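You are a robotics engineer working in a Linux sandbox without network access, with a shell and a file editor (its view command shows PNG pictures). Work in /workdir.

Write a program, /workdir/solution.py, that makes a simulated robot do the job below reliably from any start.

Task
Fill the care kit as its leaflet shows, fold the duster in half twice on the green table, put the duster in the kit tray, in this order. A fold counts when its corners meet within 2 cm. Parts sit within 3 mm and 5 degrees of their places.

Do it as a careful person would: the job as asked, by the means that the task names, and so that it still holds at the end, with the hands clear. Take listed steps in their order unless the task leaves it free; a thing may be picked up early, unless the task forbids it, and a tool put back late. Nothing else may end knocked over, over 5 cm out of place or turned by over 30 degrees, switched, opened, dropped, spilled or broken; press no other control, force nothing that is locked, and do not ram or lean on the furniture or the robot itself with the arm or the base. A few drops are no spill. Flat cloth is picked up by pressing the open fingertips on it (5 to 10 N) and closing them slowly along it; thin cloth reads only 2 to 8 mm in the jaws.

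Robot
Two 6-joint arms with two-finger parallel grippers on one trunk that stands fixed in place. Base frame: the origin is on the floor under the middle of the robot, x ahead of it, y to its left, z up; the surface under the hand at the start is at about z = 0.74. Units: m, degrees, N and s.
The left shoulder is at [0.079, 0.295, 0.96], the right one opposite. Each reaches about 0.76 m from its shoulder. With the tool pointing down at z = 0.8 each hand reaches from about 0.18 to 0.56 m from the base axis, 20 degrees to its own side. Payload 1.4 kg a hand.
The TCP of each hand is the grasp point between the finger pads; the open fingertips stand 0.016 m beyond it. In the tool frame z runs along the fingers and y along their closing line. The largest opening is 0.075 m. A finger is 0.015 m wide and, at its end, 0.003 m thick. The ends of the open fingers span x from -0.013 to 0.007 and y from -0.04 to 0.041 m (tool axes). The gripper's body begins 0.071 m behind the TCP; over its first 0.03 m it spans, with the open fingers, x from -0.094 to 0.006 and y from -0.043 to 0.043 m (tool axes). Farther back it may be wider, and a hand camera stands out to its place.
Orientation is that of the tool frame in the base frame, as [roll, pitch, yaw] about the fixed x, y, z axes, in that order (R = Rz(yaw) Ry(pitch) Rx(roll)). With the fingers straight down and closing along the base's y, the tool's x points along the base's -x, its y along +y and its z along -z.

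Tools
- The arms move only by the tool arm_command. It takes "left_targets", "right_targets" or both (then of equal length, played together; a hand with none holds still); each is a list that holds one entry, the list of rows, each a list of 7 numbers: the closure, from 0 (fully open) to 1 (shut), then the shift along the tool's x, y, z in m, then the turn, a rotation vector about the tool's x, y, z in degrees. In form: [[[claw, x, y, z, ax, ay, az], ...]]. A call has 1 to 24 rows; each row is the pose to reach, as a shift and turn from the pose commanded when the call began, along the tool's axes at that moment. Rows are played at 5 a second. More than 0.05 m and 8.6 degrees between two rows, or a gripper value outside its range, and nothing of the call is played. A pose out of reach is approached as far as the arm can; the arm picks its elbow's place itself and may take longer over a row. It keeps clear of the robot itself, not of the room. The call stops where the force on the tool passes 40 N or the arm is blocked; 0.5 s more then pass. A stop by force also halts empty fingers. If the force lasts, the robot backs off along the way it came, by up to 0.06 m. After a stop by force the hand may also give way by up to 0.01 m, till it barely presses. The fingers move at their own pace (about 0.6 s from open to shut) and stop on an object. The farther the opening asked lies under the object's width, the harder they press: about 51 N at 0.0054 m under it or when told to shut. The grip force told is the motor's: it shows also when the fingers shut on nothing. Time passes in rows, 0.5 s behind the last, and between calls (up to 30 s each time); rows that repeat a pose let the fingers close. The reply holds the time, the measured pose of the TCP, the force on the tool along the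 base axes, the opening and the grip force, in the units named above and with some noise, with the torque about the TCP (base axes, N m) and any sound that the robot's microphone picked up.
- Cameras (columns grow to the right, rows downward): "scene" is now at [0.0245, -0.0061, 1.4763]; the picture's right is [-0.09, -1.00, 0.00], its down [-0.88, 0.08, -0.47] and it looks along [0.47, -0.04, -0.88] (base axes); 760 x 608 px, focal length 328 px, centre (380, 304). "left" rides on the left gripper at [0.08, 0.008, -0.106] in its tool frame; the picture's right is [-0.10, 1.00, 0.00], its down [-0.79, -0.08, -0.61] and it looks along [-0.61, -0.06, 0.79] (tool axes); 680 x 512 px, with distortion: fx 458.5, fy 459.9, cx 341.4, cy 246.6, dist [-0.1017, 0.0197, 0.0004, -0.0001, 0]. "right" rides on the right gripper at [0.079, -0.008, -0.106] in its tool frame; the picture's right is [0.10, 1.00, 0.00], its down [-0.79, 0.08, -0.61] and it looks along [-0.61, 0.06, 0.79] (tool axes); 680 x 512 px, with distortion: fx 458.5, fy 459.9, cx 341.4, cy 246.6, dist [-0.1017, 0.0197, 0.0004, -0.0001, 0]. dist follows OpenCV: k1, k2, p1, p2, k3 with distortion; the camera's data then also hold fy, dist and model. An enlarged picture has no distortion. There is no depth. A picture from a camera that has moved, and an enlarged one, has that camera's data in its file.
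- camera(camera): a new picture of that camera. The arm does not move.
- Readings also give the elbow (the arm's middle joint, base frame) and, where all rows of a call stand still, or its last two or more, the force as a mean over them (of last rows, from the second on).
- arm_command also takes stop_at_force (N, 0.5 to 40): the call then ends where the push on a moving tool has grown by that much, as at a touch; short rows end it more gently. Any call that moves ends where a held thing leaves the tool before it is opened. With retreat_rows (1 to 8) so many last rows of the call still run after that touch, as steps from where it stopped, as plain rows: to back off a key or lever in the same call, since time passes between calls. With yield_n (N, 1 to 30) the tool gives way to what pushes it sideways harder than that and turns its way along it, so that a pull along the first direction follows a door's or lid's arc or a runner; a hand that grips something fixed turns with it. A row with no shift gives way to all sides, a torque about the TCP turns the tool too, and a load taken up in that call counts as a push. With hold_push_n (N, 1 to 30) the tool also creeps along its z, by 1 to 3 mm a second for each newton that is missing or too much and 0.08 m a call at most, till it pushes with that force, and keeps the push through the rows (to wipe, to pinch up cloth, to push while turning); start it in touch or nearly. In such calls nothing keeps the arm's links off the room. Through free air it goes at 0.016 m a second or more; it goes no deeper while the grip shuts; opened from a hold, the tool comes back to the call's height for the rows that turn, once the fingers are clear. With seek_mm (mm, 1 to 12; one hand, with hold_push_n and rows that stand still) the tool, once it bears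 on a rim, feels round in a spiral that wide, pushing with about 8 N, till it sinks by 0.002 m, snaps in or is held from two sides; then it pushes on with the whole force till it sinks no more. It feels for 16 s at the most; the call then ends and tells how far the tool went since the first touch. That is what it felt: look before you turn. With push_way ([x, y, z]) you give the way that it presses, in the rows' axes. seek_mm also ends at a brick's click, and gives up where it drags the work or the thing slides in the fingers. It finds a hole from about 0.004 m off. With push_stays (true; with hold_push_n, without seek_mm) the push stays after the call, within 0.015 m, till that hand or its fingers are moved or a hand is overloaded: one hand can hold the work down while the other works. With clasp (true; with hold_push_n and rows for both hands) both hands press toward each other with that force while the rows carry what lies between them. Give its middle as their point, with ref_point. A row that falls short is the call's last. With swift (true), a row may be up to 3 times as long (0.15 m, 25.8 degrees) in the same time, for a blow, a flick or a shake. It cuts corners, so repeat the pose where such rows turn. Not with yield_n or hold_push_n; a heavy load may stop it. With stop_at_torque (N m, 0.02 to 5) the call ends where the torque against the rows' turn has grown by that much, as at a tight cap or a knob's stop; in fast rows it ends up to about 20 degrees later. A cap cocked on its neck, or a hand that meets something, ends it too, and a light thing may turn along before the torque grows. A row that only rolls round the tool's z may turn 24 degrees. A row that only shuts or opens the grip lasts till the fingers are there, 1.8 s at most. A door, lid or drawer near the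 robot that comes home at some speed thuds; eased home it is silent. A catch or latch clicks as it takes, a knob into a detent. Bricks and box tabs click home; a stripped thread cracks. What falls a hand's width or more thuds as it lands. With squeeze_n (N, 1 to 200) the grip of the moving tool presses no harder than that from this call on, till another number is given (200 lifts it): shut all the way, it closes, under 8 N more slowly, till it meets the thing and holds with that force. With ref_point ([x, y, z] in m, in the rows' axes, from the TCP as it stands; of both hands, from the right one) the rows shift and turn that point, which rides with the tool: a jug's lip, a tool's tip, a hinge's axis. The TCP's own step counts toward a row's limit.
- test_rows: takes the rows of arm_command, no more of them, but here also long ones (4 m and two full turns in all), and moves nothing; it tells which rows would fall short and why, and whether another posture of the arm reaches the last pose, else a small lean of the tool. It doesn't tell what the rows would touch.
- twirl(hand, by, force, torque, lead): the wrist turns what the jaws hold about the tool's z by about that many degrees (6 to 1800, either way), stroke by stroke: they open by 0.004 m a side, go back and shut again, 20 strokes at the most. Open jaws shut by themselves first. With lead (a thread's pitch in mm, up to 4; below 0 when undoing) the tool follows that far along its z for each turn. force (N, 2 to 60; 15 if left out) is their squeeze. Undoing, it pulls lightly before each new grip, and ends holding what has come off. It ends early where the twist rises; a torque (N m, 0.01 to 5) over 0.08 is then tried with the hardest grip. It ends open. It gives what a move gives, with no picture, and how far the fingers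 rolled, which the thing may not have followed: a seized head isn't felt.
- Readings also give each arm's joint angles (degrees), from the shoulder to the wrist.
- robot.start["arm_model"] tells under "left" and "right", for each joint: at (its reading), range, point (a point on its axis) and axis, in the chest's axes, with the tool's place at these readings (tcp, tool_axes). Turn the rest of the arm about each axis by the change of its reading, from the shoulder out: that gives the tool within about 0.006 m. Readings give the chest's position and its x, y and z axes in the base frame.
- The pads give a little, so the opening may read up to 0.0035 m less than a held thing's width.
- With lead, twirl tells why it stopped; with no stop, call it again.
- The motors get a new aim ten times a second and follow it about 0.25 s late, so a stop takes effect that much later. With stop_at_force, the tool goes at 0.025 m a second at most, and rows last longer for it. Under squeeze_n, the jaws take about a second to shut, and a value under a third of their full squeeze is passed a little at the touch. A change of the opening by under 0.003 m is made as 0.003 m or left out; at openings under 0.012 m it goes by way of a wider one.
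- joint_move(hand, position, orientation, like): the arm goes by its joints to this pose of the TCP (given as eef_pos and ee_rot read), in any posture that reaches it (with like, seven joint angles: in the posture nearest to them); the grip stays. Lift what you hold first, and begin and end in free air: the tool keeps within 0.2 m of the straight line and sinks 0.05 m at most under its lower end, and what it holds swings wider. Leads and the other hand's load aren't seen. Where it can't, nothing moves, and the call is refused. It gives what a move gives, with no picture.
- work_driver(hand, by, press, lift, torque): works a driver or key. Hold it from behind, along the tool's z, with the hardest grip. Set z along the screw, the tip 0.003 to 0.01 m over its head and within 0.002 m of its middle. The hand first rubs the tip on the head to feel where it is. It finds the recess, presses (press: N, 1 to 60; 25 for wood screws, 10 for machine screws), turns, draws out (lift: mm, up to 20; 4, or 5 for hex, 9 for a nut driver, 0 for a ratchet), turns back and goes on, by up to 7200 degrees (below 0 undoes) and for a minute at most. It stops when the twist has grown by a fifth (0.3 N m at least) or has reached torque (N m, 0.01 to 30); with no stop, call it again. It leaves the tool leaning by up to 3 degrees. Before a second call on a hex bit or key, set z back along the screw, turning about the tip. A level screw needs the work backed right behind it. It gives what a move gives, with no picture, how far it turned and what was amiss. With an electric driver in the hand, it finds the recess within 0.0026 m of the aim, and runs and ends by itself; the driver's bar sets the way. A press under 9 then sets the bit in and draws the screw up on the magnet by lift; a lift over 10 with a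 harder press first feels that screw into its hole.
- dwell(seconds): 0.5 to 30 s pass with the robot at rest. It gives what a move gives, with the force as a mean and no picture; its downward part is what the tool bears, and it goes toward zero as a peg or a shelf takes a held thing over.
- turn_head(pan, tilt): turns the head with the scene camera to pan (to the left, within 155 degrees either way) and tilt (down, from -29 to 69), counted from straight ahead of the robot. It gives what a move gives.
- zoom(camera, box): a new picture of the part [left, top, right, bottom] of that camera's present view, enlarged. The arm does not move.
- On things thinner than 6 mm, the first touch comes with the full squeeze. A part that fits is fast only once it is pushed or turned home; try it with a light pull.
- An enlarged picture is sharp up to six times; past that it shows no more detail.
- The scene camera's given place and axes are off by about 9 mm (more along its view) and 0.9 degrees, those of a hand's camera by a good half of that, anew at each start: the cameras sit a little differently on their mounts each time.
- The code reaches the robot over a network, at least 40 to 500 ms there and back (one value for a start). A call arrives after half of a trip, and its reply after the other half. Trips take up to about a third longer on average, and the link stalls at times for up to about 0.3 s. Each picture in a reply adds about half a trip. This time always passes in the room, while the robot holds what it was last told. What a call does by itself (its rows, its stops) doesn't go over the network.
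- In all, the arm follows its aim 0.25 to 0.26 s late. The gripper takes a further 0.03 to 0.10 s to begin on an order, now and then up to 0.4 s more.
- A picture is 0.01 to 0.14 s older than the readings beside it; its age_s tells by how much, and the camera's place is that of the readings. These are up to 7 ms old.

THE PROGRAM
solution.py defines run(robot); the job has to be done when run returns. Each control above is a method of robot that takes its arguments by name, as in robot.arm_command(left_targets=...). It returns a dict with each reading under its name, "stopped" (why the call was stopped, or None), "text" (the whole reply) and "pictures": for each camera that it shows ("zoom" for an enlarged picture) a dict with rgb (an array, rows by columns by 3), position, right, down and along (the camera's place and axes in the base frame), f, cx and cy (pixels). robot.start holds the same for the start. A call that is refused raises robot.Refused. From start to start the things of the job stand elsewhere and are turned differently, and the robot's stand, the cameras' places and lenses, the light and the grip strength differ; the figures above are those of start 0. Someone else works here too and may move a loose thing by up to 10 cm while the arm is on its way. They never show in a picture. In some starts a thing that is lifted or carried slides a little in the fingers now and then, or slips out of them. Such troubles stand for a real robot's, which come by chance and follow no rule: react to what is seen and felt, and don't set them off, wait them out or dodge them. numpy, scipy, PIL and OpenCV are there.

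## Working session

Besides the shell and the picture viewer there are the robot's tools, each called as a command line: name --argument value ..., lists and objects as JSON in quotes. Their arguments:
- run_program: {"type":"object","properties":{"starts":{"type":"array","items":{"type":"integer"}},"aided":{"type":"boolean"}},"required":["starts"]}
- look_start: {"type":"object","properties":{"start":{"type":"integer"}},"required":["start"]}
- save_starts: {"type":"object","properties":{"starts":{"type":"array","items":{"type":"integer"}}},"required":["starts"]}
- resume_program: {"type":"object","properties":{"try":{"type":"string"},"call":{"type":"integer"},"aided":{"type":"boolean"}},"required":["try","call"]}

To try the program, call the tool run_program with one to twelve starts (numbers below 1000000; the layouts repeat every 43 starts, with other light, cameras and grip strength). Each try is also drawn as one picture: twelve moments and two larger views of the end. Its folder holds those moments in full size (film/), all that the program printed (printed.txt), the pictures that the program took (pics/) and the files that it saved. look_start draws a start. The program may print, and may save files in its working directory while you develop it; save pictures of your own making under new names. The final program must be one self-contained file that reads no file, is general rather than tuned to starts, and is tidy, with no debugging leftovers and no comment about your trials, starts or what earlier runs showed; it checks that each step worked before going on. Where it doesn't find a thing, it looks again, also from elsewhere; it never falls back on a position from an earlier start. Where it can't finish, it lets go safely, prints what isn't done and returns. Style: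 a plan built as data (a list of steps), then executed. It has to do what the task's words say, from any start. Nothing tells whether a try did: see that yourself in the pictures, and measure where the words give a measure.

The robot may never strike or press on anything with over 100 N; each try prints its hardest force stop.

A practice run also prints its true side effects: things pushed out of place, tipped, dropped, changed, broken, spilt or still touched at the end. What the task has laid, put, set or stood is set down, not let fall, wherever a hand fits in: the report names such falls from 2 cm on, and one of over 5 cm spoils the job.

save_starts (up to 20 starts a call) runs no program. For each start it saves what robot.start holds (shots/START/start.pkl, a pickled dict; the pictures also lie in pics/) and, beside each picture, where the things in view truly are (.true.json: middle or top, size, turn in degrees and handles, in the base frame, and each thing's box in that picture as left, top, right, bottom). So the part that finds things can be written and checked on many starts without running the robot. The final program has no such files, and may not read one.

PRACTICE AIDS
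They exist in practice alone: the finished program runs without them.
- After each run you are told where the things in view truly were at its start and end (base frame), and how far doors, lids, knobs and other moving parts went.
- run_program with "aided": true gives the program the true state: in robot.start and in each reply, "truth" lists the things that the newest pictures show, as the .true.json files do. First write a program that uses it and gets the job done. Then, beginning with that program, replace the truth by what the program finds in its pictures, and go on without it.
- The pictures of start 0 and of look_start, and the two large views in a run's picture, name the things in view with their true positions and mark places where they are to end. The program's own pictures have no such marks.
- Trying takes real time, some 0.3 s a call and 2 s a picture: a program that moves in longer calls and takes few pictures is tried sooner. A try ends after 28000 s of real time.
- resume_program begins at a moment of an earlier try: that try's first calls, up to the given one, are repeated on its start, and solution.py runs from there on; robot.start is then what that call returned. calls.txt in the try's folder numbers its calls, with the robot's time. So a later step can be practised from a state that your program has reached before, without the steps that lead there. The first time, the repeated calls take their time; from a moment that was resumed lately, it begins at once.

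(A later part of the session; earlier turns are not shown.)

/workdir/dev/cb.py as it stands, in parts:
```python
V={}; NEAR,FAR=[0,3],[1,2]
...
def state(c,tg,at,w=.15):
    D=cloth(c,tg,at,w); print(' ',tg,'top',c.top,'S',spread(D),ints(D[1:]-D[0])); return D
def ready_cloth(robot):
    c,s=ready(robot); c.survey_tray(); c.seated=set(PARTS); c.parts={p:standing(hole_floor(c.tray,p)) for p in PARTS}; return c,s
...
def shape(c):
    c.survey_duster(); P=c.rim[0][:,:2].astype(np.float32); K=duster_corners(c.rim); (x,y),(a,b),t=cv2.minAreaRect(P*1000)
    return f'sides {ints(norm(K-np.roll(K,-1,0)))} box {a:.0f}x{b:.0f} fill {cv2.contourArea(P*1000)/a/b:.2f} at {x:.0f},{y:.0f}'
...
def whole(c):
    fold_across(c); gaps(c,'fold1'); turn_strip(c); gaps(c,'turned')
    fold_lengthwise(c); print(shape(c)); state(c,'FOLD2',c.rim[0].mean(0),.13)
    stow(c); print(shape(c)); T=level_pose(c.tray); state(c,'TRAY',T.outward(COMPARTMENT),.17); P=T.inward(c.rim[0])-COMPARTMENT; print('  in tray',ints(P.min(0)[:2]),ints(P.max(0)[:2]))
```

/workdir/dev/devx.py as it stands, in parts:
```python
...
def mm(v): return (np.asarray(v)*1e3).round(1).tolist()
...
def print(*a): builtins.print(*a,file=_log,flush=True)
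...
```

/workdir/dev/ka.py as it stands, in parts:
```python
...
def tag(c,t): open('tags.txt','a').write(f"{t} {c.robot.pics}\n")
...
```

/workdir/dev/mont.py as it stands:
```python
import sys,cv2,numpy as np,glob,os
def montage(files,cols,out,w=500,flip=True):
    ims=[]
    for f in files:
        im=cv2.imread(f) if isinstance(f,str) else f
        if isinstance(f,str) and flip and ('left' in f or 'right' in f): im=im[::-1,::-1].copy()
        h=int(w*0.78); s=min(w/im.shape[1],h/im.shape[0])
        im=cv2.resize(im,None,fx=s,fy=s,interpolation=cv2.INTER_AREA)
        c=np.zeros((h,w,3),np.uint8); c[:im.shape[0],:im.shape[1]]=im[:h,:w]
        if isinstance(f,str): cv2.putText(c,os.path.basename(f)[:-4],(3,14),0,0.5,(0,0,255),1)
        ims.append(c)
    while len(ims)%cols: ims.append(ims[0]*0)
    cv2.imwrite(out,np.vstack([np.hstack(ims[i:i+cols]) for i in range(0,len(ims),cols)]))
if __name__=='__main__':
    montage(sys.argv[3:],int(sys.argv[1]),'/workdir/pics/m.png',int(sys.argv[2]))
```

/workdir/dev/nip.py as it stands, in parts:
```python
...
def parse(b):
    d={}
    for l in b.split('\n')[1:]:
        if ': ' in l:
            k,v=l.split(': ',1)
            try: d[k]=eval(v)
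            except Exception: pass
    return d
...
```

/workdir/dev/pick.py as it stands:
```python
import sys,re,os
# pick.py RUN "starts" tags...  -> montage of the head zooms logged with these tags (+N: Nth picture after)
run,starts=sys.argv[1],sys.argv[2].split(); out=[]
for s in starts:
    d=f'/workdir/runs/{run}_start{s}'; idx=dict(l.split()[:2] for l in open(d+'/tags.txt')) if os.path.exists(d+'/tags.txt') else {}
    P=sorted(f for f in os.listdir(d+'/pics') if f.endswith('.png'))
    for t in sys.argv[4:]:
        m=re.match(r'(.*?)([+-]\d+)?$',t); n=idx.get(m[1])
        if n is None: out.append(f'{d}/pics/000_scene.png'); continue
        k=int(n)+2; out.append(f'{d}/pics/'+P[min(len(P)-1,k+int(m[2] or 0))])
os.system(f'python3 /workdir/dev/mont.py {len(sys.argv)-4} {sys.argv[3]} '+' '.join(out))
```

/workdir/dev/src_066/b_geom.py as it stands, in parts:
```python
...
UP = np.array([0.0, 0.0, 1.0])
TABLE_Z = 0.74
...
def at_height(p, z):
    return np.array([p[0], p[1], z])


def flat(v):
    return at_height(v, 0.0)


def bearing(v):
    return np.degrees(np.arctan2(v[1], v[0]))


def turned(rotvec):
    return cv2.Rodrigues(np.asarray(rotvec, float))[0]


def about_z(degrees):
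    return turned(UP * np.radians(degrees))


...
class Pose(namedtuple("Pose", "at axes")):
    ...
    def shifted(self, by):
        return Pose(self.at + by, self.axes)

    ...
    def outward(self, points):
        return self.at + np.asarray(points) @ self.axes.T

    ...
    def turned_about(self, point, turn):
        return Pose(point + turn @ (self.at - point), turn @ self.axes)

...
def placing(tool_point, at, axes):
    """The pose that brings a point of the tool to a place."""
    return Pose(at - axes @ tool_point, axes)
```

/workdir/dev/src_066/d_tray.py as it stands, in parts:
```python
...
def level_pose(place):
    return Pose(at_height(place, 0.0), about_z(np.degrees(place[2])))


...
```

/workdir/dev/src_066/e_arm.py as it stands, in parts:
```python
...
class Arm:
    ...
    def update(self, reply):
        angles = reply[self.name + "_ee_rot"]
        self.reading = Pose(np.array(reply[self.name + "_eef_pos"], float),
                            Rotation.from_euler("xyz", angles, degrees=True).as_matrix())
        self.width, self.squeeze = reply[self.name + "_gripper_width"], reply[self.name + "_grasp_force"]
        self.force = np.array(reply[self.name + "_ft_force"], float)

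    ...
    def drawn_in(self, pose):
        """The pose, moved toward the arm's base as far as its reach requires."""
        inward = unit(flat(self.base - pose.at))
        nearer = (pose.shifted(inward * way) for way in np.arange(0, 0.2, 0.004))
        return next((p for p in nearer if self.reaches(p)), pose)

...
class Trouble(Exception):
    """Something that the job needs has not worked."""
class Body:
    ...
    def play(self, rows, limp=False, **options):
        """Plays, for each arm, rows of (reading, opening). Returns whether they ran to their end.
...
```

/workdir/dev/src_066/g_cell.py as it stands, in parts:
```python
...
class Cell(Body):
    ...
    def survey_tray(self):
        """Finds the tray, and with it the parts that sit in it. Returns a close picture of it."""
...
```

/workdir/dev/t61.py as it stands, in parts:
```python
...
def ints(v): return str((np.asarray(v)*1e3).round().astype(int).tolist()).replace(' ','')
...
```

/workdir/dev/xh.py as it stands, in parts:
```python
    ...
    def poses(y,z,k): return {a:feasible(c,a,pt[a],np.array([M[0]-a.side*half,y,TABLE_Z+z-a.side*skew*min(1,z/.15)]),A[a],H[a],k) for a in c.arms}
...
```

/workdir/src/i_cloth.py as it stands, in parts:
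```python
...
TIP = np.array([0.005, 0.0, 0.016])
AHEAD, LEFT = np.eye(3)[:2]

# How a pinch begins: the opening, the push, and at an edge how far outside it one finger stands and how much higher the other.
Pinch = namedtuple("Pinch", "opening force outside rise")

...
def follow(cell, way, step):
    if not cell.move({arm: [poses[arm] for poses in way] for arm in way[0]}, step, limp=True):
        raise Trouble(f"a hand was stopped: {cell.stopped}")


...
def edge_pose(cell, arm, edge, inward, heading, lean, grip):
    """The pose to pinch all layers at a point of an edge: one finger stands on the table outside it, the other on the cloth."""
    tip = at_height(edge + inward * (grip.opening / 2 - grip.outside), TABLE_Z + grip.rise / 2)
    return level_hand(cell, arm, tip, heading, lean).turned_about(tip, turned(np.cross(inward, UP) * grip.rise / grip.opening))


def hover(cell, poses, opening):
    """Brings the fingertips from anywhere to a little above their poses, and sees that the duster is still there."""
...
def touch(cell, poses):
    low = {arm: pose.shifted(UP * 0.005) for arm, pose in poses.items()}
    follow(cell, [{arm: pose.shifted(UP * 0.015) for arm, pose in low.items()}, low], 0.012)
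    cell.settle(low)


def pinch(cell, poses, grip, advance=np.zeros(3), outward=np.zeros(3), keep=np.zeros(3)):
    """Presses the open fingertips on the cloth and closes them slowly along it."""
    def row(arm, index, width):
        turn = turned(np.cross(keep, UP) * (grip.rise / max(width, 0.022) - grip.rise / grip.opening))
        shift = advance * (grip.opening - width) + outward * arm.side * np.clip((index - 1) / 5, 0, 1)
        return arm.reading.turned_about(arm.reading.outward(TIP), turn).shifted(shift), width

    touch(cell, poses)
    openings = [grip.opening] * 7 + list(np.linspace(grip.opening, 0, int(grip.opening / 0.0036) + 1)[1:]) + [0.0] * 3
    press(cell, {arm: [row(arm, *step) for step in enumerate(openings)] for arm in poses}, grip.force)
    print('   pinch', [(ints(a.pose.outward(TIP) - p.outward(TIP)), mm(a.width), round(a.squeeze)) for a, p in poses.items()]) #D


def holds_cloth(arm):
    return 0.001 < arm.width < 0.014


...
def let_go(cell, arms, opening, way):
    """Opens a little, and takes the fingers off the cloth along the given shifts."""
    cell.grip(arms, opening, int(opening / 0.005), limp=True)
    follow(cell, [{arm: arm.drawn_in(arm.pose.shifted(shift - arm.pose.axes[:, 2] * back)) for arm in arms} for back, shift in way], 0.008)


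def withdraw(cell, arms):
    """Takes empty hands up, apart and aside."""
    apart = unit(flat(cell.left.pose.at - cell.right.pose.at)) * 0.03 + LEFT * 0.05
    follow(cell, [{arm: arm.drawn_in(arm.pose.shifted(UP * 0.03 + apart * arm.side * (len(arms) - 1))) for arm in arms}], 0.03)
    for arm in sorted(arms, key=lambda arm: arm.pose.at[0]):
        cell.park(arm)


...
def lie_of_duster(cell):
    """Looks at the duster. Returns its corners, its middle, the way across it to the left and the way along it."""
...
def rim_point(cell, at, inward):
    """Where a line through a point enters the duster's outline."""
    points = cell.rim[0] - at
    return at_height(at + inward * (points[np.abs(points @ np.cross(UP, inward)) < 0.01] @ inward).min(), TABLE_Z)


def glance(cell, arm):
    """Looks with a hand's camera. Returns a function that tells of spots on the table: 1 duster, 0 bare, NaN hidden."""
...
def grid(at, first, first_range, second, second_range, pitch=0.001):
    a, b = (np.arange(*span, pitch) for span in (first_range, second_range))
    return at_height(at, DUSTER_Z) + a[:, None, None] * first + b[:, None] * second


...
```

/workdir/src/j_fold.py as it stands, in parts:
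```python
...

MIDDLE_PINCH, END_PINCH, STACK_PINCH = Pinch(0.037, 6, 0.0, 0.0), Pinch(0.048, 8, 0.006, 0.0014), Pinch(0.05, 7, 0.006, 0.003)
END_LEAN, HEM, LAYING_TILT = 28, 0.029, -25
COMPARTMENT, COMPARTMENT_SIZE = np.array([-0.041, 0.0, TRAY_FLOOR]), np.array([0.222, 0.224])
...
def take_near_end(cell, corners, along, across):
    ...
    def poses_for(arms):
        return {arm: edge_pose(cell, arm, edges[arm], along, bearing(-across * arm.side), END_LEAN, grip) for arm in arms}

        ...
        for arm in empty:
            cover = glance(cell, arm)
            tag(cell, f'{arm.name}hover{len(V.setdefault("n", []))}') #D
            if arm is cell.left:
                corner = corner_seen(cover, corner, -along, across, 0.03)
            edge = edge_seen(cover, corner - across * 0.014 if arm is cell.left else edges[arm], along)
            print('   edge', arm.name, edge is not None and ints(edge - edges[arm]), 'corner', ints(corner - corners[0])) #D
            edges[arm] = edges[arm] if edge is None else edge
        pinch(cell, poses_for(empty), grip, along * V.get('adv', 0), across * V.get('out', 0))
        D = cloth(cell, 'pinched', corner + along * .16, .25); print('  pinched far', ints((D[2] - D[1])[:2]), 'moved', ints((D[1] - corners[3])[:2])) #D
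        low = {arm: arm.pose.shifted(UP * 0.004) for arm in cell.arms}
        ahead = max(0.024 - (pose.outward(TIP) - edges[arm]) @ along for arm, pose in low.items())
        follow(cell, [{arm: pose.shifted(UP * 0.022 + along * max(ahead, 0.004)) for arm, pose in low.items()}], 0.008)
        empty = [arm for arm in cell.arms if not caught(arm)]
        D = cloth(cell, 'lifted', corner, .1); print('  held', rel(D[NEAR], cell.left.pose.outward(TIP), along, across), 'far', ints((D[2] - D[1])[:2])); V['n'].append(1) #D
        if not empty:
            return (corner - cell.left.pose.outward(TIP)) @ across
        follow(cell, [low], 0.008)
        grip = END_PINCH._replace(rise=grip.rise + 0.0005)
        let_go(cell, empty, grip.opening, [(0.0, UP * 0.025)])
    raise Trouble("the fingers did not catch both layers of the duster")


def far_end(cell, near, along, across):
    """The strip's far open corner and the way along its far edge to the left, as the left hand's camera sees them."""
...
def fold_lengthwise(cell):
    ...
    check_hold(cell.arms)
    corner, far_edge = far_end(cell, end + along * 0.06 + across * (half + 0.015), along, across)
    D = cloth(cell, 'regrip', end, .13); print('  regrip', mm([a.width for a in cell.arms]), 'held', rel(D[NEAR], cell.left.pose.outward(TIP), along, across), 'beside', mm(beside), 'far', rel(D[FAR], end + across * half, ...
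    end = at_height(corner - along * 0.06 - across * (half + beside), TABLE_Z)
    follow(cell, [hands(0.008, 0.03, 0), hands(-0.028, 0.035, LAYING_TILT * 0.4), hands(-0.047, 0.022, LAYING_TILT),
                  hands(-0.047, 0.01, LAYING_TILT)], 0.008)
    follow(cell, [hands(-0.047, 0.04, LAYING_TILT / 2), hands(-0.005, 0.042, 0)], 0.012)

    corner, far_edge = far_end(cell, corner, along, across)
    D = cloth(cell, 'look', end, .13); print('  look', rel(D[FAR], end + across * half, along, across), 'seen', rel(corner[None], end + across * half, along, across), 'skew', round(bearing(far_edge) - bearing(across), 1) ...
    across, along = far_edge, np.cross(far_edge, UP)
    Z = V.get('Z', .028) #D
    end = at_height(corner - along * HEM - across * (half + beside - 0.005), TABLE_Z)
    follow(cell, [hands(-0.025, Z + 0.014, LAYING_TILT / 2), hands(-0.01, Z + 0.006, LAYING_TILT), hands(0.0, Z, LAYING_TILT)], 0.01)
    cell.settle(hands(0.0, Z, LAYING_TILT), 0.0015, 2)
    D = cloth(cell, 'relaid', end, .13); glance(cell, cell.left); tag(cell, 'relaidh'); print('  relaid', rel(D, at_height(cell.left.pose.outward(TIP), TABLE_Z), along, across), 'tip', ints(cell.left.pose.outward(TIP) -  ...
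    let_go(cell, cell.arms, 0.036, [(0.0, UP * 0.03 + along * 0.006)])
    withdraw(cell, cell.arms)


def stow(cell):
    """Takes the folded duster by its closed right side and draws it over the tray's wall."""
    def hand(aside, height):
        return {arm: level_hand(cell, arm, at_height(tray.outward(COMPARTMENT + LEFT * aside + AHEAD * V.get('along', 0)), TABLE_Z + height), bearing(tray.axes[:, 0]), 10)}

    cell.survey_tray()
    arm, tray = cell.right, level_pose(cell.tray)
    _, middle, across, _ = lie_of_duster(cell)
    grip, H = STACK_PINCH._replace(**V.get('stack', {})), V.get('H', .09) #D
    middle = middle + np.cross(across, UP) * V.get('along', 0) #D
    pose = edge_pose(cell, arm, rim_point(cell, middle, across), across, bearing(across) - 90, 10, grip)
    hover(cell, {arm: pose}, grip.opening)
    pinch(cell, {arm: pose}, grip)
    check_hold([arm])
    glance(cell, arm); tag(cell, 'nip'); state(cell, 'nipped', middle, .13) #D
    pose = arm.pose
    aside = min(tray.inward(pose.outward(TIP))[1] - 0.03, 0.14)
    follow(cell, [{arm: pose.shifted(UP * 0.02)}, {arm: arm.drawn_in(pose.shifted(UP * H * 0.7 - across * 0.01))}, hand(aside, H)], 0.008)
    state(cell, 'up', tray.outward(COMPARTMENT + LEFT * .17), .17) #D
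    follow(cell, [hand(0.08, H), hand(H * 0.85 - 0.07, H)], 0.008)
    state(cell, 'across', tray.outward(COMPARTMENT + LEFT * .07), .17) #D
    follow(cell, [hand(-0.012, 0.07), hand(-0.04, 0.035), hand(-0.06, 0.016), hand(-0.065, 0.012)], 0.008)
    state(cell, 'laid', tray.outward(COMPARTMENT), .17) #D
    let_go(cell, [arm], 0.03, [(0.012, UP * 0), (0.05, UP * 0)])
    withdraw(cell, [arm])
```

```bash
cd /workdir && cp -r src dev/src_072
python3 - <<'EOF'
import re
p='src/i_cloth.py'; s=open(p).read()
a=s.index('def pinch('); b=s.index('def holds_cloth')
s=s[:a]+'''def bear_down(cell, arms, force):
    """Lowers the hands by small steps until each of them presses with a force."""
    for count in range(24):
        missing = {arm: force - arm.force[2] for arm in arms if abs(force - arm.force[2]) > 1.5}
        if not missing:
            print('   bore', count, [a.force.round().tolist() for a in arms]) #D
            return
        cell.play({arm: [(arm.reading.shifted(-UP * 0.00017 * newtons), arm.opening)] for arm, newtons in missing.items()})
    raise Trouble("the fingertips did not come to press on the duster")


def pinch(cell, poses, grip, inward=np.zeros(3), outward=np.zeros(3)):
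    """Presses the open fingertips on the cloth and closes them slowly along it.

    At an edge the hands move in as they close, so the finger on the cloth drags little, and they keep the other on the table.
    """
    def row(arm, width):
        closed = grip.opening - width
        turn = turned(np.cross(inward, UP) * grip.rise * (1 / max(width, grip.level_to) - 1 / grip.opening))
        shift = inward * grip.advance * closed + outward * arm.side * min(1.0, 2 * closed / grip.opening)
        return arm.reading.turned_about(arm.reading.outward(TIP), turn).shifted(shift), width

    touch(cell, poses)
    bear_down(cell, poses, grip.force)
    openings = np.r_[np.linspace(grip.opening, 0, int(grip.opening / 0.0036) + 1)[1:], 0.0, 0.0]
    cell.play({arm: [row(arm, width) for width in openings] for arm in poses}, limp=True)
    print('   pinch', [(ints(a.pose.outward(TIP) - p.outward(TIP)), mm(a.width), round(a.squeeze), round(a.force[2])) for a, p in poses.items()]) #D


'''+s[b:]
s=s.replace('''# How a pinch begins: the opening, the push, and at an edge how far outside it one finger stands and how much higher the other.
Pinch = namedtuple("Pinch", "opening force outside rise")''','''# How a pinch begins: the opening, the push, and at an edge how far outside it one finger stands and how much higher the other.
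Pinch = namedtuple("Pinch", "opening force outside rise advance level_to")''')
open(p,'w').write(s)
p='src/j_fold.py'; s=open(p).read()
s=s.replace("MIDDLE_PINCH, END_PINCH, STACK_PINCH = Pinch(0.037, 6, 0.0, 0.0), Pinch(0.048, 8, 0.006, 0.0014), Pinch(0.05, 7, 0.006, 0.003)",
"MIDDLE_PINCH = Pinch(0.037, 8, 0.0, 0.0, 0.0, 0.037)\nEND_PINCH = Pinch(0.048, 10, 0.006, 0.0014, 0.3, 0.048)\nSTACK_PINCH = Pinch(0.058, 9, 0.006, 0.003, 0.0, 0.022)")
s=s.replace("pinch(cell, poses_for(empty), grip, along * V.get('adv', 0), across * V.get('out', 0))","pinch(cell, poses_for(empty), grip, along, across * 0.005)")
s=s.replace("grip = END_PINCH._replace(rise=grip.rise + 0.0005)","grip = grip._replace(rise=grip.rise + 0.0005)")
s=s.replace("beside - 0.005","beside - 0.008")
s=s[:s.index('def stow(')]+'''def take_square(cell, arm, from_fold):
    """Pinches all four layers at the folded duster's closed right side. Returns its middle and the way across it, or None."""
    corners, middle, across, _ = lie_of_duster(cell)
    along = np.cross(across, UP)
    edge = rim_point(cell, corners[1] + along * from_fold, across)
    grip = STACK_PINCH._replace(**V.get('stack', {})) #D
    pose = edge_pose(cell, arm, edge, across, bearing(along), 4, grip)
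    hover(cell, {arm: pose}, grip.opening)
    pinch(cell, {arm: pose}, grip, across)
    state(cell, 'nipped', middle, .13) #D
    low = arm.pose
    follow(cell, [{arm: arm.drawn_in(low.shifted(UP * 0.03))}], 0.008)
    left_behind = glance(cell, arm)(grid(edge, across, (0.004, 0.016), along, (0.0, 0.02))) > 0.5
    tag(cell, 'nip'); print('   nip', round(left_behind.mean(), 2), mm(arm.width)) #D
    if holds_cloth(arm) and left_behind.mean() < V.get('lb', 0.6):
        return low.outward(TIP) - middle, pose, along
    follow(cell, [{arm: low.shifted(UP * 0.004)}], 0.008)
    let_go(cell, [arm], 0.04, [(0.012, UP * 0), (0.05, UP * 0)])
    withdraw(cell, [arm])
    return None


def stow(cell):
    """Takes the folded duster by its closed right side and draws it low over the tray's wall."""
    def hand(at):
        return {arm: arm.drawn_in(placing(TIP, at, turn @ pose.axes))}

    cell.survey_tray()
    arm, tray = cell.right, level_pose(cell.tray)
    for from_fold in (V.get('off', 0.06), 0.1, 0.035):
        hold = take_square(cell, arm, from_fold)
        if hold is not None:
            break
    else:
        raise Trouble("the fingers did not catch all layers of the duster")
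    offset, pose, along = hold
    turn, left, H = about_z(bearing(tray.axes[:, 0]) - bearing(along)), tray.axes[:, 1], V.get('H', 0.06)
    start, goal = at_height(arm.pose.outward(TIP), TABLE_Z), tray.outward(COMPARTMENT + (0.01, 0, 0)) + turn @ flat(offset)
    over = goal + left * 0.8 * H + UP * (H - 0.005)
    follow(cell, [hand(start + UP * H * 0.8 - left * 0.01), hand(start + UP * H - left * 0.03), hand(over)], 0.008)
    state(cell, 'across', tray.outward(COMPARTMENT + LEFT * .07), .17) #D
    follow(cell, [hand(goal + left * (0.8 * height - 0.006) + UP * height) for height in (0.035, 0.016, 0.008)], 0.008)
    let_go(cell, [arm], 0.04, [(0.012, UP * 0), (0.05, UP * 0)])
    withdraw(cell, [arm])
'''
s=s.replace('''    corner, far_edge = far_end(cell, corner, along, across)
''','''    with suppress(Trouble):
        corner, far_edge = far_end(cell, corner, along, across)
''')
open(p,'w').write(s)
EOF
cat src/a_head.py
cat > dev/cc.py <<'EOF'
def experiment(robot):
    c,s=ready_cloth(robot)
    A,B=dict(end=dict(opening=.048)),dict(end=dict(opening=.045))
    K,N=dict(stack=dict(level_to=.022)),dict(stack=dict(level_to=.058))
    V.update({14:{**A,**N,'off':.06},28:{**B,**K,'off':.06},10:{**A,**K,'off':.08},22:{**B,**N,'off':.08},0:{**B,**N,'off':.06},9:{**A,**K,'off':.06},
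              16:{**A,**K,'off':.06},8:{**A,**N,'off':.08},21:{**B,**K,'off':.08},1:{**B,**N,'off':.06},29:{**B,**K,'off':.06},34:{**A,**N,'off':.06}}[s]); print('V',V)
    whole(c)
EOF
```

```text
"""Fill the care kit as its leaflet shows, fold the duster twice and lay it in the kit tray."""
import re
from collections import namedtuple
from types import SimpleNamespace

import cv2
import numpy as np
from scipy import ndimage, stats
from scipy.spatial.transform import Rotation
```

```bash
cd /workdir && sed -i 's/^from collections import namedtuple/from collections import namedtuple\nfrom contextlib import suppress/' src/a_head.py && ./mk.sh dev/ka.py dev/cb.py dev/cc.py && python3 -m pyflakes solution.py 2>/dev/null | head; python3 -c "import ast;ast.parse(open('/workdir/solution.py').read())"; cat v.sh
```

```text
#!/bin/sh
# v.sh run from-pattern drop-pattern
for d in /workdir/runs/$1_start*; do echo "== ${d##*start}"; sed -n "/$2/,\$p" $d/log.txt | grep -v "^real\|^DUMP${3:+\\|$3}" | cut -c1-200; grep -h "out of reach\|stopped in" $d/replies.txt | grep -v "left the tool" | cut -c1-130 | head -3; done; date
```

run_program --starts '[14,28,10,22,0,9]' --aided true

```text
start 14: the program ran to its end; ended at 211 s after 148 calls; force stops 0; side effects: none; picture: runs/087_start14/film.png
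truly, at the start (base frame, m): polish tin middle [0.423, 0.418, 0.755], turned 28.0 degrees; oil bottle middle [0.679, 0.383, 0.779], turned -144.0 degrees; buffing brush middle [0.544, 0.39, 0.759], turned 39.0 degrees; filler stick middle [0.738, 0.304, 0.765], turned 170.0 degrees; filler stick middle [0.523, 0.318, 0.765], turned 159.0 degrees; duster middle [0.537, 0.109, 0.74], its own corners [[0.358, 0.264, 0.741], [0.383, -0.058, 0.741], [0.705, -0.04, 0.741], [0.68, 0.282, 0.741]], 100% lying open; green table top [0.635, 0.03, 0.74], turned -90.0 degrees; kit tray top [0.489, -0.236, 0.745], turned -90.0 degrees; kit tray middle [0.53, -0.236, 0.753], turned -90.0 degrees
truly, at the end (base frame, m): polish tin middle [0.423, 0.418, 0.755], turned 28.0 degrees; oil bottle middle [0.679, 0.383, 0.779], turned -144.0 degrees; buffing brush middle [0.544, 0.39, 0.759], turned 39.0 degrees; filler stick middle [0.738, 0.304, 0.765], turned 170.0 degrees; filler stick middle [0.523, 0.318, 0.765], turned 159.0 degrees; duster middle [0.493, -0.249, 0.749], its own corners [[0.563, -0.169, 0.75], [0.566, -0.168, 0.746], [0.569, -0.169, 0.746], [0.564, -0.171, 0.749]], 26% lying open; green table top [0.635, 0.03, 0.74], turned -90.0 degrees; kit tray top [0.489, -0.236, 0.745], turned -90.0 degrees

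start 28: the program ran to its end; ended at 223 s after 142 calls; force stops 0; side effects: none; picture: runs/087_start28/film.png
truly, at the start (base frame, m): polish tin middle [0.632, 0.287, 0.755], turned 166.0 degrees; oil bottle middle [0.336, 0.251, 0.779], turned -75.0 degrees; buffing brush middle [0.282, 0.401, 0.759], turned -177.0 degrees; filler stick middle [0.551, 0.331, 0.765], turned 133.0 degrees; filler stick middle [0.334, 0.373, 0.765], turned -18.0 degrees; duster middle [0.435, 0.049, 0.74], its own corners [[0.238, 0.181, 0.741], [0.303, -0.136, 0.741], [0.621, -0.077, 0.741], [0.556, 0.239, 0.741]], 100% lying open; green table top [0.535, -0.02, 0.74], turned -90.0 degrees; kit tray top [0.389, -0.286, 0.745], turned -90.0 degrees; kit tray middle [0.43, -0.286, 0.753], turned -90.0 degrees
truly, at the end (base frame, m): polish tin middle [0.632, 0.287, 0.755], turned 166.0 degrees; oil bottle middle [0.336, 0.251, 0.779], turned -75.0 degrees; buffing brush middle [0.282, 0.401, 0.759], turned -177.0 degrees; filler stick middle [0.551, 0.331, 0.765], turned 133.0 degrees; filler stick middle [0.334, 0.373, 0.765], turned -18.0 degrees; duster middle [0.389, -0.301, 0.75], its own corners [[0.463, -0.227, 0.75], [0.46, -0.219, 0.746], [0.463, -0.222, 0.746], [0.461, -0.226, 0.749]], 26% lying open; green table top [0.535, -0.02, 0.74], turned -90.0 degrees; kit tray top [0.389, -0.286, 0.745], turned -90.0 degrees

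start 10: the program ran to its end; ended at 214 s after 148 calls; force stops 0; side effects: none; picture: runs/087_start10/film.png
truly, at the start (base frame, m): polish tin middle [0.428, 0.342, 0.755], turned -80.0 degrees; oil bottle middle [0.648, 0.422, 0.779], turned -50.0 degrees; buffing brush middle [0.514, 0.308, 0.759], turned -131.0 degrees; filler stick middle [0.561, 0.388, 0.765], turned 73.0 degrees; filler stick middle [0.338, 0.396, 0.765], turned 82.0 degrees; duster middle [0.489, 0.084, 0.74], its own corners [[0.312, 0.242, 0.741], [0.333, -0.081, 0.741], [0.655, -0.067, 0.741], [0.635, 0.256, 0.741]], 100% lying open; green table top [0.585, 0.03, 0.74], turned -90.0 degrees; kit tray top [0.439, -0.236, 0.745], turned -90.0 degrees; kit tray middle [0.48, -0.236, 0.753], turned -90.0 degrees
truly, at the end (base frame, m): polish tin middle [0.428, 0.342, 0.755], turned -80.0 degrees; oil bottle middle [0.648, 0.422, 0.779], turned -50.0 degrees; buffing brush middle [0.514, 0.308, 0.759], turned -131.0 degrees; filler stick middle [0.561, 0.388, 0.765], turned 73.0 degrees; filler stick middle [0.338, 0.396, 0.765], turned 82.0 degrees; duster middle [0.446, -0.253, 0.75], its own corners [[0.529, -0.191, 0.75], [0.528, -0.182, 0.746], [0.532, -0.184, 0.746], [0.527, -0.191, 0.748]], 26% lying open; green table top [0.585, 0.03, 0.74], turned -90.0 degrees; kit tray top [0.439, -0.236, 0.745], turned -90.0 degrees

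start 22: the program ran to its end; ended at 214 s after 147 calls; force stops 0; side effects: none; picture: runs/087_start22/film.png
truly, at the start (base frame, m): polish tin middle [0.339, 0.359, 0.755], turned -154.0 degrees; oil bottle middle [0.567, 0.349, 0.779], turned 108.0 degrees; buffing brush middle [0.57, 0.228, 0.759], turned -84.0 degrees; filler stick middle [0.458, 0.405, 0.765], turned 178.0 degrees; filler stick middle [0.417, 0.304, 0.765], turned 162.0 degrees; duster middle [0.378, 0.077, 0.74], its own corners [[0.201, 0.235, 0.741], [0.221, -0.088, 0.741], [0.544, -0.074, 0.741], [0.524, 0.248, 0.741]], 100% lying open; green table top [0.485, 0.03, 0.74], turned -90.0 degrees; kit tray top [0.339, -0.236, 0.745], turned -90.0 degrees; kit tray middle [0.38, -0.236, 0.753], turned -90.0 degrees; care kit leaflet middle [0.682, -0.091, 0.873], turned -87.0 degrees
truly, at the end (base frame, m): polish tin middle [0.339, 0.359, 0.755], turned -154.0 degrees; oil bottle middle [0.567, 0.349, 0.779], turned 108.0 degrees; buffing brush middle [0.57, 0.228, 0.759], turned -84.0 degrees; filler stick middle [0.458, 0.405, 0.765], turned 178.0 degrees; filler stick middle [0.417, 0.304, 0.765], turned 162.0 degrees; duster middle [0.35, -0.248, 0.751], its own corners [[0.431, -0.179, 0.749], [0.432, -0.182, 0.746], [0.437, -0.184, 0.746], [0.436, -0.184, 0.748]], 25% lying open; green table top [0.485, 0.03, 0.74], turned -90.0 degrees; kit tray top [0.339, -0.236, 0.745], turned -90.0 degrees

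start 0: the program ran to its end; ended at 215 s after 150 calls; force stops 0; side effects: none; picture: runs/087_start0/film.png
truly, at the start (base frame, m): polish tin middle [0.356, 0.335, 0.755], turned 120.0 degrees; oil bottle middle [0.445, 0.283, 0.779], turned 68.0 degrees; buffing brush middle [0.637, 0.288, 0.759], turned 42.0 degrees; filler stick middle [0.701, 0.227, 0.765], turned -64.0 degrees; filler stick middle [0.264, 0.264, 0.765], turned -78.0 degrees; duster middle [0.423, 0.032, 0.74], its own corners [[0.253, 0.196, 0.741], [0.262, -0.128, 0.741], [0.585, -0.125, 0.741], [0.576, 0.198, 0.741]], 100% lying open; green table top [0.535, -0.02, 0.74], turned -90.0 degrees; kit tray top [0.389, -0.286, 0.745], turned -90.0 degrees; kit tray middle [0.43, -0.286, 0.753], turned -90.0 degrees
truly, at the end (base frame, m): polish tin middle [0.356, 0.335, 0.755], turned 120.0 degrees; oil bottle middle [0.445, 0.283, 0.779], turned 68.0 degrees; buffing brush middle [0.637, 0.288, 0.759], turned 42.0 degrees; filler stick middle [0.701, 0.227, 0.765], turned -64.0 degrees; filler stick middle [0.264, 0.264, 0.765], turned -78.0 degrees; duster middle [0.383, -0.295, 0.752], its own corners [[0.477, -0.266, 0.746], [0.433, -0.212, 0.746], [0.452, -0.214, 0.746], [0.448, -0.2, 0.746]], 26% lying open; green table top [0.535, -0.02, 0.74], turned -90.0 degrees; kit tray top [0.389, -0.286, 0.745], turned -90.0 degrees

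start 9: the program ran to its end; ended at 332 s after 216 calls; force stops 0; side effects: none; picture: runs/087_start9/film.png
truly, at the start (base frame, m): polish tin middle [0.685, 0.394, 0.755], turned -11.0 degrees; oil bottle middle [0.376, 0.381, 0.779], turned -39.0 degrees; buffing brush middle [0.436, 0.351, 0.759], turned -90.0 degrees; filler stick middle [0.611, 0.43, 0.765], turned 170.0 degrees; filler stick middle [0.433, 0.45, 0.765], turned 130.0 degrees; duster middle [0.51, 0.149, 0.74], its own corners [[0.331, 0.304, 0.741], [0.356, -0.019, 0.741], [0.679, 0.001, 0.741], [0.653, 0.323, 0.741]], 100% lying open; green table top [0.585, 0.08, 0.74], turned -90.0 degrees; kit tray top [0.439, -0.186, 0.745], turned -90.0 degrees; kit tray middle [0.48, -0.186, 0.753], turned -90.0 degrees
truly, at the end (base frame, m): polish tin middle [0.685, 0.394, 0.755], turned -11.0 degrees; oil bottle middle [0.376, 0.381, 0.779], turned -39.0 degrees; buffing brush middle [0.436, 0.351, 0.759], turned -90.0 degrees; filler stick middle [0.611, 0.43, 0.765], turned 170.0 degrees; filler stick middle [0.433, 0.45, 0.765], turned 130.0 degrees; duster middle [0.416, 0.074, 0.747], its own corners [[0.469, 0.149, 0.75], [0.459, 0.175, 0.741], [0.434, 0.186, 0.741], [0.465, 0.164, 0.747]], 26% lying open; green table top [0.585, 0.08, 0.74], turned -90.0 degrees; kit tray top [0.439, -0.186, 0.745], turned -90.0 degrees
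```

```bash
cd /workdir && ./v.sh 087 '^V' 'bare\|edge \|left behind\|far edge\|^sides\|^turned\|look\|relaid' | cut -c1-150 | sed 's/ sides.*//' ; python3 dev/pick.py 087 "14 28 10 22 0 9" 230 leftlift0 FOLD2 nip across TRAY
```

```text
== 0
V {'end': {'opening': 0.045}, 'stack': {'level_to': 0.058}, 'off': 0.06}
   bore 8 [[-3.0, 1.0, 7.0], [-1.0, -1.0, 7.0]]
   pinch [('[2,-1,-1]', 1.8, 51, 8), ('[2,2,-1]', 1.8, 51, 6)]
fold1 GAPS [40,-15] [0,-18] angle -83
   bore 10 [[-3.0, 2.0, 10.0], [-1.0, -2.0, 10.0]]
   pinch [('[14,0,-1]', 2.0, 51, 6), ('[14,0,-1]', 8.5, 44, 5)]
  pinched far [18,-2] moved [-25,-3]
  held [[-54,-49,-12],[-1,9,2]] far [18,-2]
  regrip [1.5, 2.2] held [[0,-31,43],[2,11,12]] beside 11.5 far [[24,14,1],[42,18,1]]
  FOLD2 top 42 S 56.6 [[-26,36,0],[-8,37,0],[-18,54,1]]
   bore 11 [[-2.0, -2.0, 8.0]]
   pinch [('[-3,4,-2]', 3.5, 15, 10)]
  nipped top 43 S 68.0 [[-34,47,0],[-16,48,0],[-24,64,1]]
   nip 0.0 3.0
  across top 103 S 79.0 [[-42,57,-14],[-23,55,-14],[-26,74,-12]]
  TRAY top 47 S 72.1 [[-45,53,0],[-26,52,0],[-30,65,0]]
  in tray [-84,-95] [90,86]
== 10
V {'end': {'opening': 0.048}, 'stack': {'level_to': 0.022}, 'off': 0.08}
   bore 11 [[-1.0, -0.0, 7.0], [3.0, 2.0, 8.0]]
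   pinch [('[3,0,1]', 1.9, 58, 9), ('[0,1,-2]', 1.9, 58, 8)]
fold1 GAPS [-3,-6] [1,-5] angle -89
   bore 7 [[-2.0, 2.0, 11.0], [-2.0, -2.0, 10.0]]
   pinch [('[14,-1,1]', 3.3, 40, 6), ('[16,0,-1]', 8.1, 42, 4)]
  pinched far [4,2] moved [-12,-3]
  held [[-1,14,-1],[-1,10,2]] far [4,2]
  regrip [2.2, 1.9] held [[2,12,13],[2,6,12]] beside 13.6 far [[55,7,1],[57,10,2]]
  FOLD2 top 29 S 7.3 [[4,1,-3],[7,1,-2],[5,-4,0]]
   bore 11 [[-3.0, -2.0, 8.0]]
   pinch [('[-1,-2,-3]', 3.7, 58, 8)]
  nipped top 29 S 10.2 [[3,8,-3],[6,8,-2],[5,2,-1]]
   nip 0.37 3.3
  across top 89 S 9.3 [[0,5,-3],[3,3,-3],[-1,-4,-1]]
  TRAY top 34 S 9.9 [[-1,9,-4],[3,7,-4],[-2,0,-2]]
  in tray [-69,-108] [97,67]
== 14
V {'end': {'opening': 0.048}, 'stack': {'level_to': 0.058}, 'off': 0.06}
   bore 11 [[-2.0, 1.0, 8.0], [4.0, 1.0, 7.0]]
   pinch [('[3,-1,-1]', 1.8, 56, 9), ('[2,2,-2]', 1.6, 56, 6)]
fold1 GAPS [-4,-7] [0,-6] angle -89
   bore 9 [[-3.0, 3.0, 10.0], [-1.0, -2.0, 9.0]]
   pinch [('[13,-2,-1]', 3.4, 38, 7), ('[15,-1,-1]', 3.0, 36, 4)]
  pinched far [5,0] moved [-13,-8]
  held [[0,10,1],[0,6,4]] far [5,0]
  regrip [1.9, 1.9] held [[2,11,11],[2,7,10]] beside 13.2 far [[50,12,1],[56,12,2]]
  FOLD2 top 21 S 11.5 [[4,-3,-6],[9,-4,-6],[4,-5,-3]]
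   bore 10 [[0.0, 1.0, 8.0]]
   pinch [('[0,1,-3]', 4.0, 56, 5)]
  nipped top 36 S 15.3 [[10,1,-3],[15,0,-3],[9,-1,0]]
   nip 0.08 3.9
  across top 93 S 8.1 [[3,-1,-6],[5,-2,-6],[0,-3,-3]]
  TRAY top 25 S 7.2 [[3,1,-4],[6,0,-4],[1,-2,-1]]
  in tray [-75,-104] [93,67]
== 22
V {'end': {'opening': 0.045}, 'stack': {'level_to': 0.058}, 'off': 0.08}
   bore 9 [[-0.0, 0.0, 8.0], [-2.0, -2.0, 7.0]]
   pinch [('[3,-1,2]', 1.7, 56, 7), ('[3,2,0]', 1.7, 56, 5)]
fold1 GAPS [-1,-6] [1,-7] angle -91
   bore 6 [[-2.0, 2.0, 10.0], [-1.0, -3.0, 12.0]]
   pinch [('[13,-1,2]', 4.6, 9, 7), ('[15,1,0]', 3.3, 33, 3)]
  pinched far [5,0] moved [-12,-5]
  held [[0,10,-2],[-1,10,1]] far [5,0]
  regrip [1.7, 1.7] held [[1,15,14],[3,13,13]] beside 13.2 far [[66,6,1],[71,7,2]]
  FOLD2 top 24 S 19.0 [[5,-14,-2],[10,-16,-2],[8,-8,0]]
   bore 11 [[-2.0, -2.0, 8.0]]
   pinch [('[-1,1,-1]', 3.0, 56, 2)]
  nipped top 38 S 9.7 [[5,0,-3],[9,-2,-3],[8,2,-2]]
   nip 0.2 3.0
  across top 98 S 5.8 [[-1,3,-3],[4,0,-3],[3,0,-1]]
  TRAY top 44 S 8.4 [[1,-3,-3],[6,-5,-3],[5,-5,-1]]
  in tray [-63,-101] [101,70]
== 28
V {'end': {'opening': 0.045}, 'stack': {'level_to': 0.022}, 'off': 0.06}
   bore 8 [[-1.0, -0.0, 8.0], [1.0, -0.0, 7.0]]
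   pinch [('[2,0,1]', 1.8, 60, 9), ('[1,1,-1]', 1.7, 60, 4)]
fold1 GAPS [-3,-6] [1,-6] angle -90
   bore 6 [[-2.0, 2.0, 10.0], [-1.0, -3.0, 10.0]]
   pinch [('[14,-1,0]', 3.2, 41, 8), ('[14,-1,-1]', 2.8, 60, 5)]
  pinched far [4,2] moved [-14,-4]
  held [[-1,14,-1],[-1,9,3]] far [4,2]
  regrip [2.0, 1.7] held [[1,14,13],[2,6,10]] beside 13.6 far [[57,7,1],[61,9,2]]
  FOLD2 top 25 S 11.2 [[2,-7,-5],[6,-8,-5],[2,-8,-2]]
   bore 10 [[2.0, 2.0, 8.0]]
   pinch [('[-3,-3,-3]', 3.4, 60, 10)]
  nipped top 32 S 11.0 [[7,0,-4],[10,-2,-4],[6,-3,-1]]
   nip 0.09 3.4
  across top 93 S 8.8 [[-5,6,-4],[-1,4,-4],[-4,0,-2]]
  TRAY top 30 S 9.4 [[-3,8,-4],[0,5,-4],[-2,1,-1]]
  in tray [-77,-110] [86,65]
== 9
V {'end': {'opening': 0.048}, 'stack': {'level_to': 0.022}, 'off': 0.06}
   bore 18 [[1.0, 0.0, 9.0], [2.0, 1.0, 8.0]]
   pinch [('[2,-1,0]', 1.8, 58, 9), ('[2,3,-1]', 1.6, 58, 7)]
fold1 GAPS [-3,-6] [0,-5] angle -90
   bore 11 [[-2.0, 2.0, 9.0], [-2.0, -3.0, 9.0]]
   pinch [('[13,0,0]', 2.6, 58, 7), ('[16,2,-1]', 2.6, 58, 6)]
  pinched far [-17,23] moved [-13,-3]
  held [[-2,11,-1],[-1,7,2]] far [-17,23]
  regrip [1.9, 2.3] held [[-1,10,13],[0,7,12]] beside 14.1 far [[42,17,1],[19,36,1]]
  FOLD2 top 31 S 31.5 [[13,-3,-5],[-9,18,-5],[14,-3,0]]
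   bore 11 [[1.0, 1.0, 8.0]]
   pinch [('[0,-3,-3]', 2.6, 20, 9)]
  nipped top 42 S 33.8 [[18,12,-6],[-7,30,-6],[19,9,-1]]
   nip 0.92 2.6
   bore 12 [[-3.0, -2.0, 8.0]]
   pinch [('[2,2,-3]', 3.1, 58, 7)]
  nipped top 43 S 58.3 [[-8,31,-13],[-33,47,-13],[-6,24,-7]]
   nip 1.0 3.0
   bore 12 [[2.0, 1.0, 9.0]]
   pinch [('[0,-3,-3]', 8.9, 50, 6)]
  nipped top 40 S 52.1 [[-10,27,-7],[-36,37,-7],[-5,19,-1]]
   nip 0.64 7.8
 "solution.py", line 1762, in run
    try: experiment(Proxy(robot))
         ~~~~~~~~~~^^^^^^^^^^^^^^
  File "solution.py", line 1843, in experiment
    whole(c)
    ~~~~~^^^
  File "solution.py", line 1836, in whole
    stow(c); print(shape(c)); T=level_pose(c.tray); state(c,'TRAY',T.outward(COMPARTMENT),.17); P=T.inward(c.rim[0])-COMPARTMENT; print('  in tray',in
    ~~~~^^^
  File "solution.py", line 1715, in stow
    raise Trouble("the fingers did not catch all layers of the duster")
<run_path>.Trouble: the fingers did not catch all layers of the duster

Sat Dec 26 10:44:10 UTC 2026
```

View /workdir/pics/m.png

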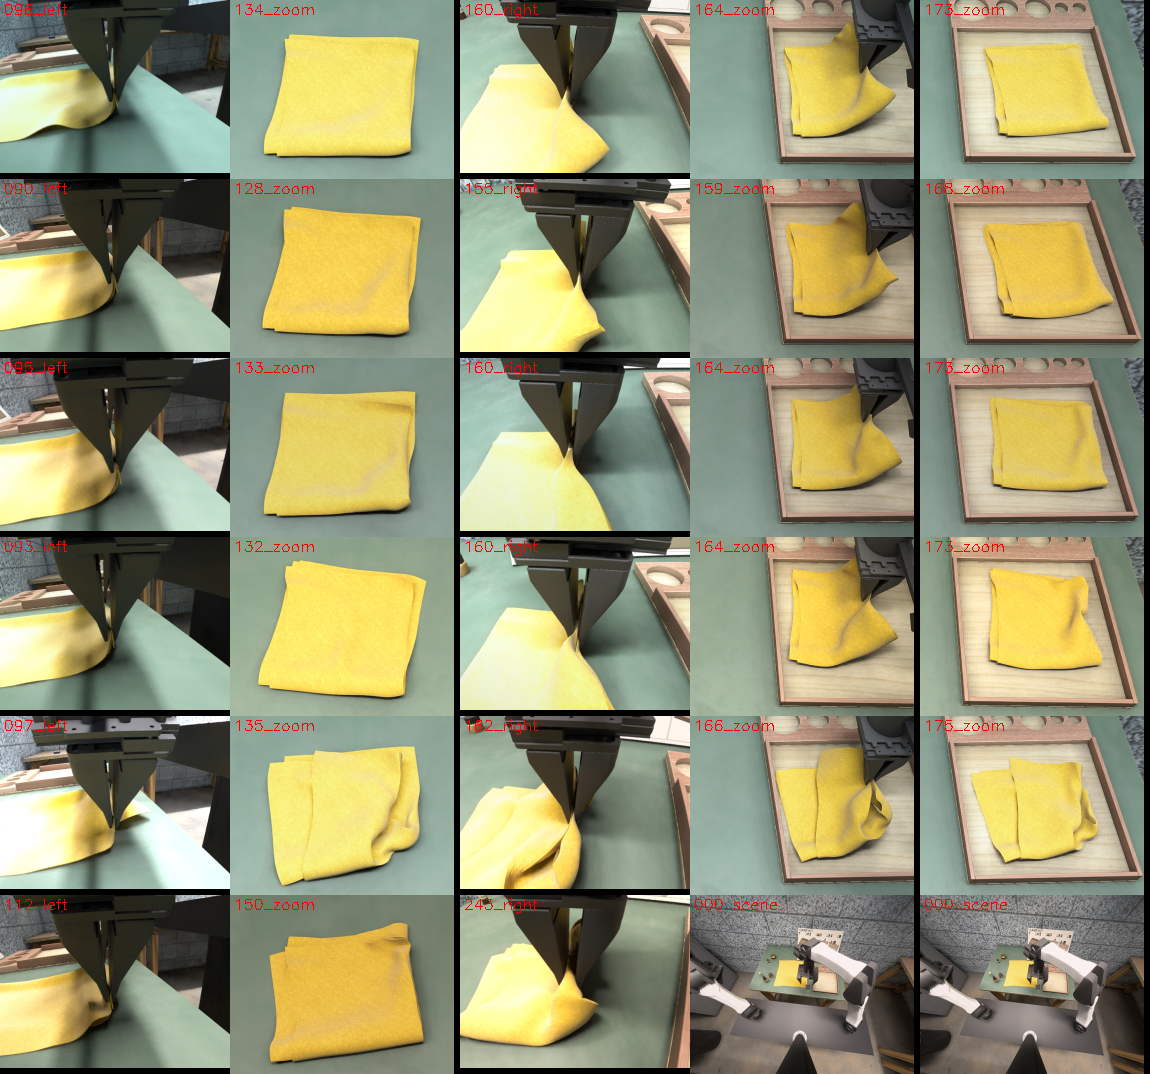

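```bash
cd /workdir; grep "^#" runs/087_start9/replies.txt | sed -n 66,92p | cut -c1-70 | tr '\n' ' '; cat runs/087_start9/tags.txt | head -8 | tr '\n' ' '; python3 dev/pick.py 087 "9 0" 380 fold1 turned pinched; cp pics/m.png pics/m1.png;  python3 dev/pick.py 087 "9" 380 righthover0 leftlift0 rightlift0; python3 -c "
import cv2,numpy as np
a,b=cv2.imread('pics/m1.png'),cv2.imread('pics/m.png'); w=min(a.shape[1],b.shape[1]); cv2.imwrite('pics/m.png',np.vstack([a[:,:w],b[:,:w]]))"
```

```text
#66 arm_command {'right_targets': 20, 'swift': True} #67 arm_command {'left_targets': 4, 'right_targets': 4} #68 zoom {'camera': 'scene', 'box': [246, 249, 426, 393]} #69 dwell {'seconds': 0.5} #70 camera {'camera': 'left'} #71 dwell {'seconds': 0.5} #72 camera {'camera': 'right'} #73 arm_command {'left_targets': 3, 'right_targets': 3} #74 arm_command {'right_targets': 1} #75 arm_command {'right_targets': 1} #76 arm_command {'right_targets': 1} #77 arm_command {'left_targets': 1, 'right_targets': 1} #78 arm_command {'left_targets': 1, 'right_targets': 1} #79 arm_command {'left_targets': 1, 'right_targets': 1} #80 arm_command {'left_targets': 1, 'right_targets': 1} #81 arm_command {'left_targets': 1, 'right_targets': 1} #82 arm_command {'left_targets': 1, 'right_targets': 1} #83 arm_command {'right_targets': 1} #84 arm_command {'right_targets': 1} #85 arm_command {'right_targets': 1} #86 arm_command {'right_targets': 1} #87 arm_command {'right_targets': 1} #88 arm_command {'left_targets': 15, 'right_targets': 15} #89 zoom {'camera': 'scene', 'box': [228, 254, 394, 387]} #90 arm_command {'left_targets': 4, 'right_targets': 4} #91 dwell {'seconds': 0.5} #92 camera {'camera': 'left'} fold1 8 turned 14 lefthover0 18 righthover0 19 pinched 20 leftlift0 21 rightlift0 22 lifted 23 
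```

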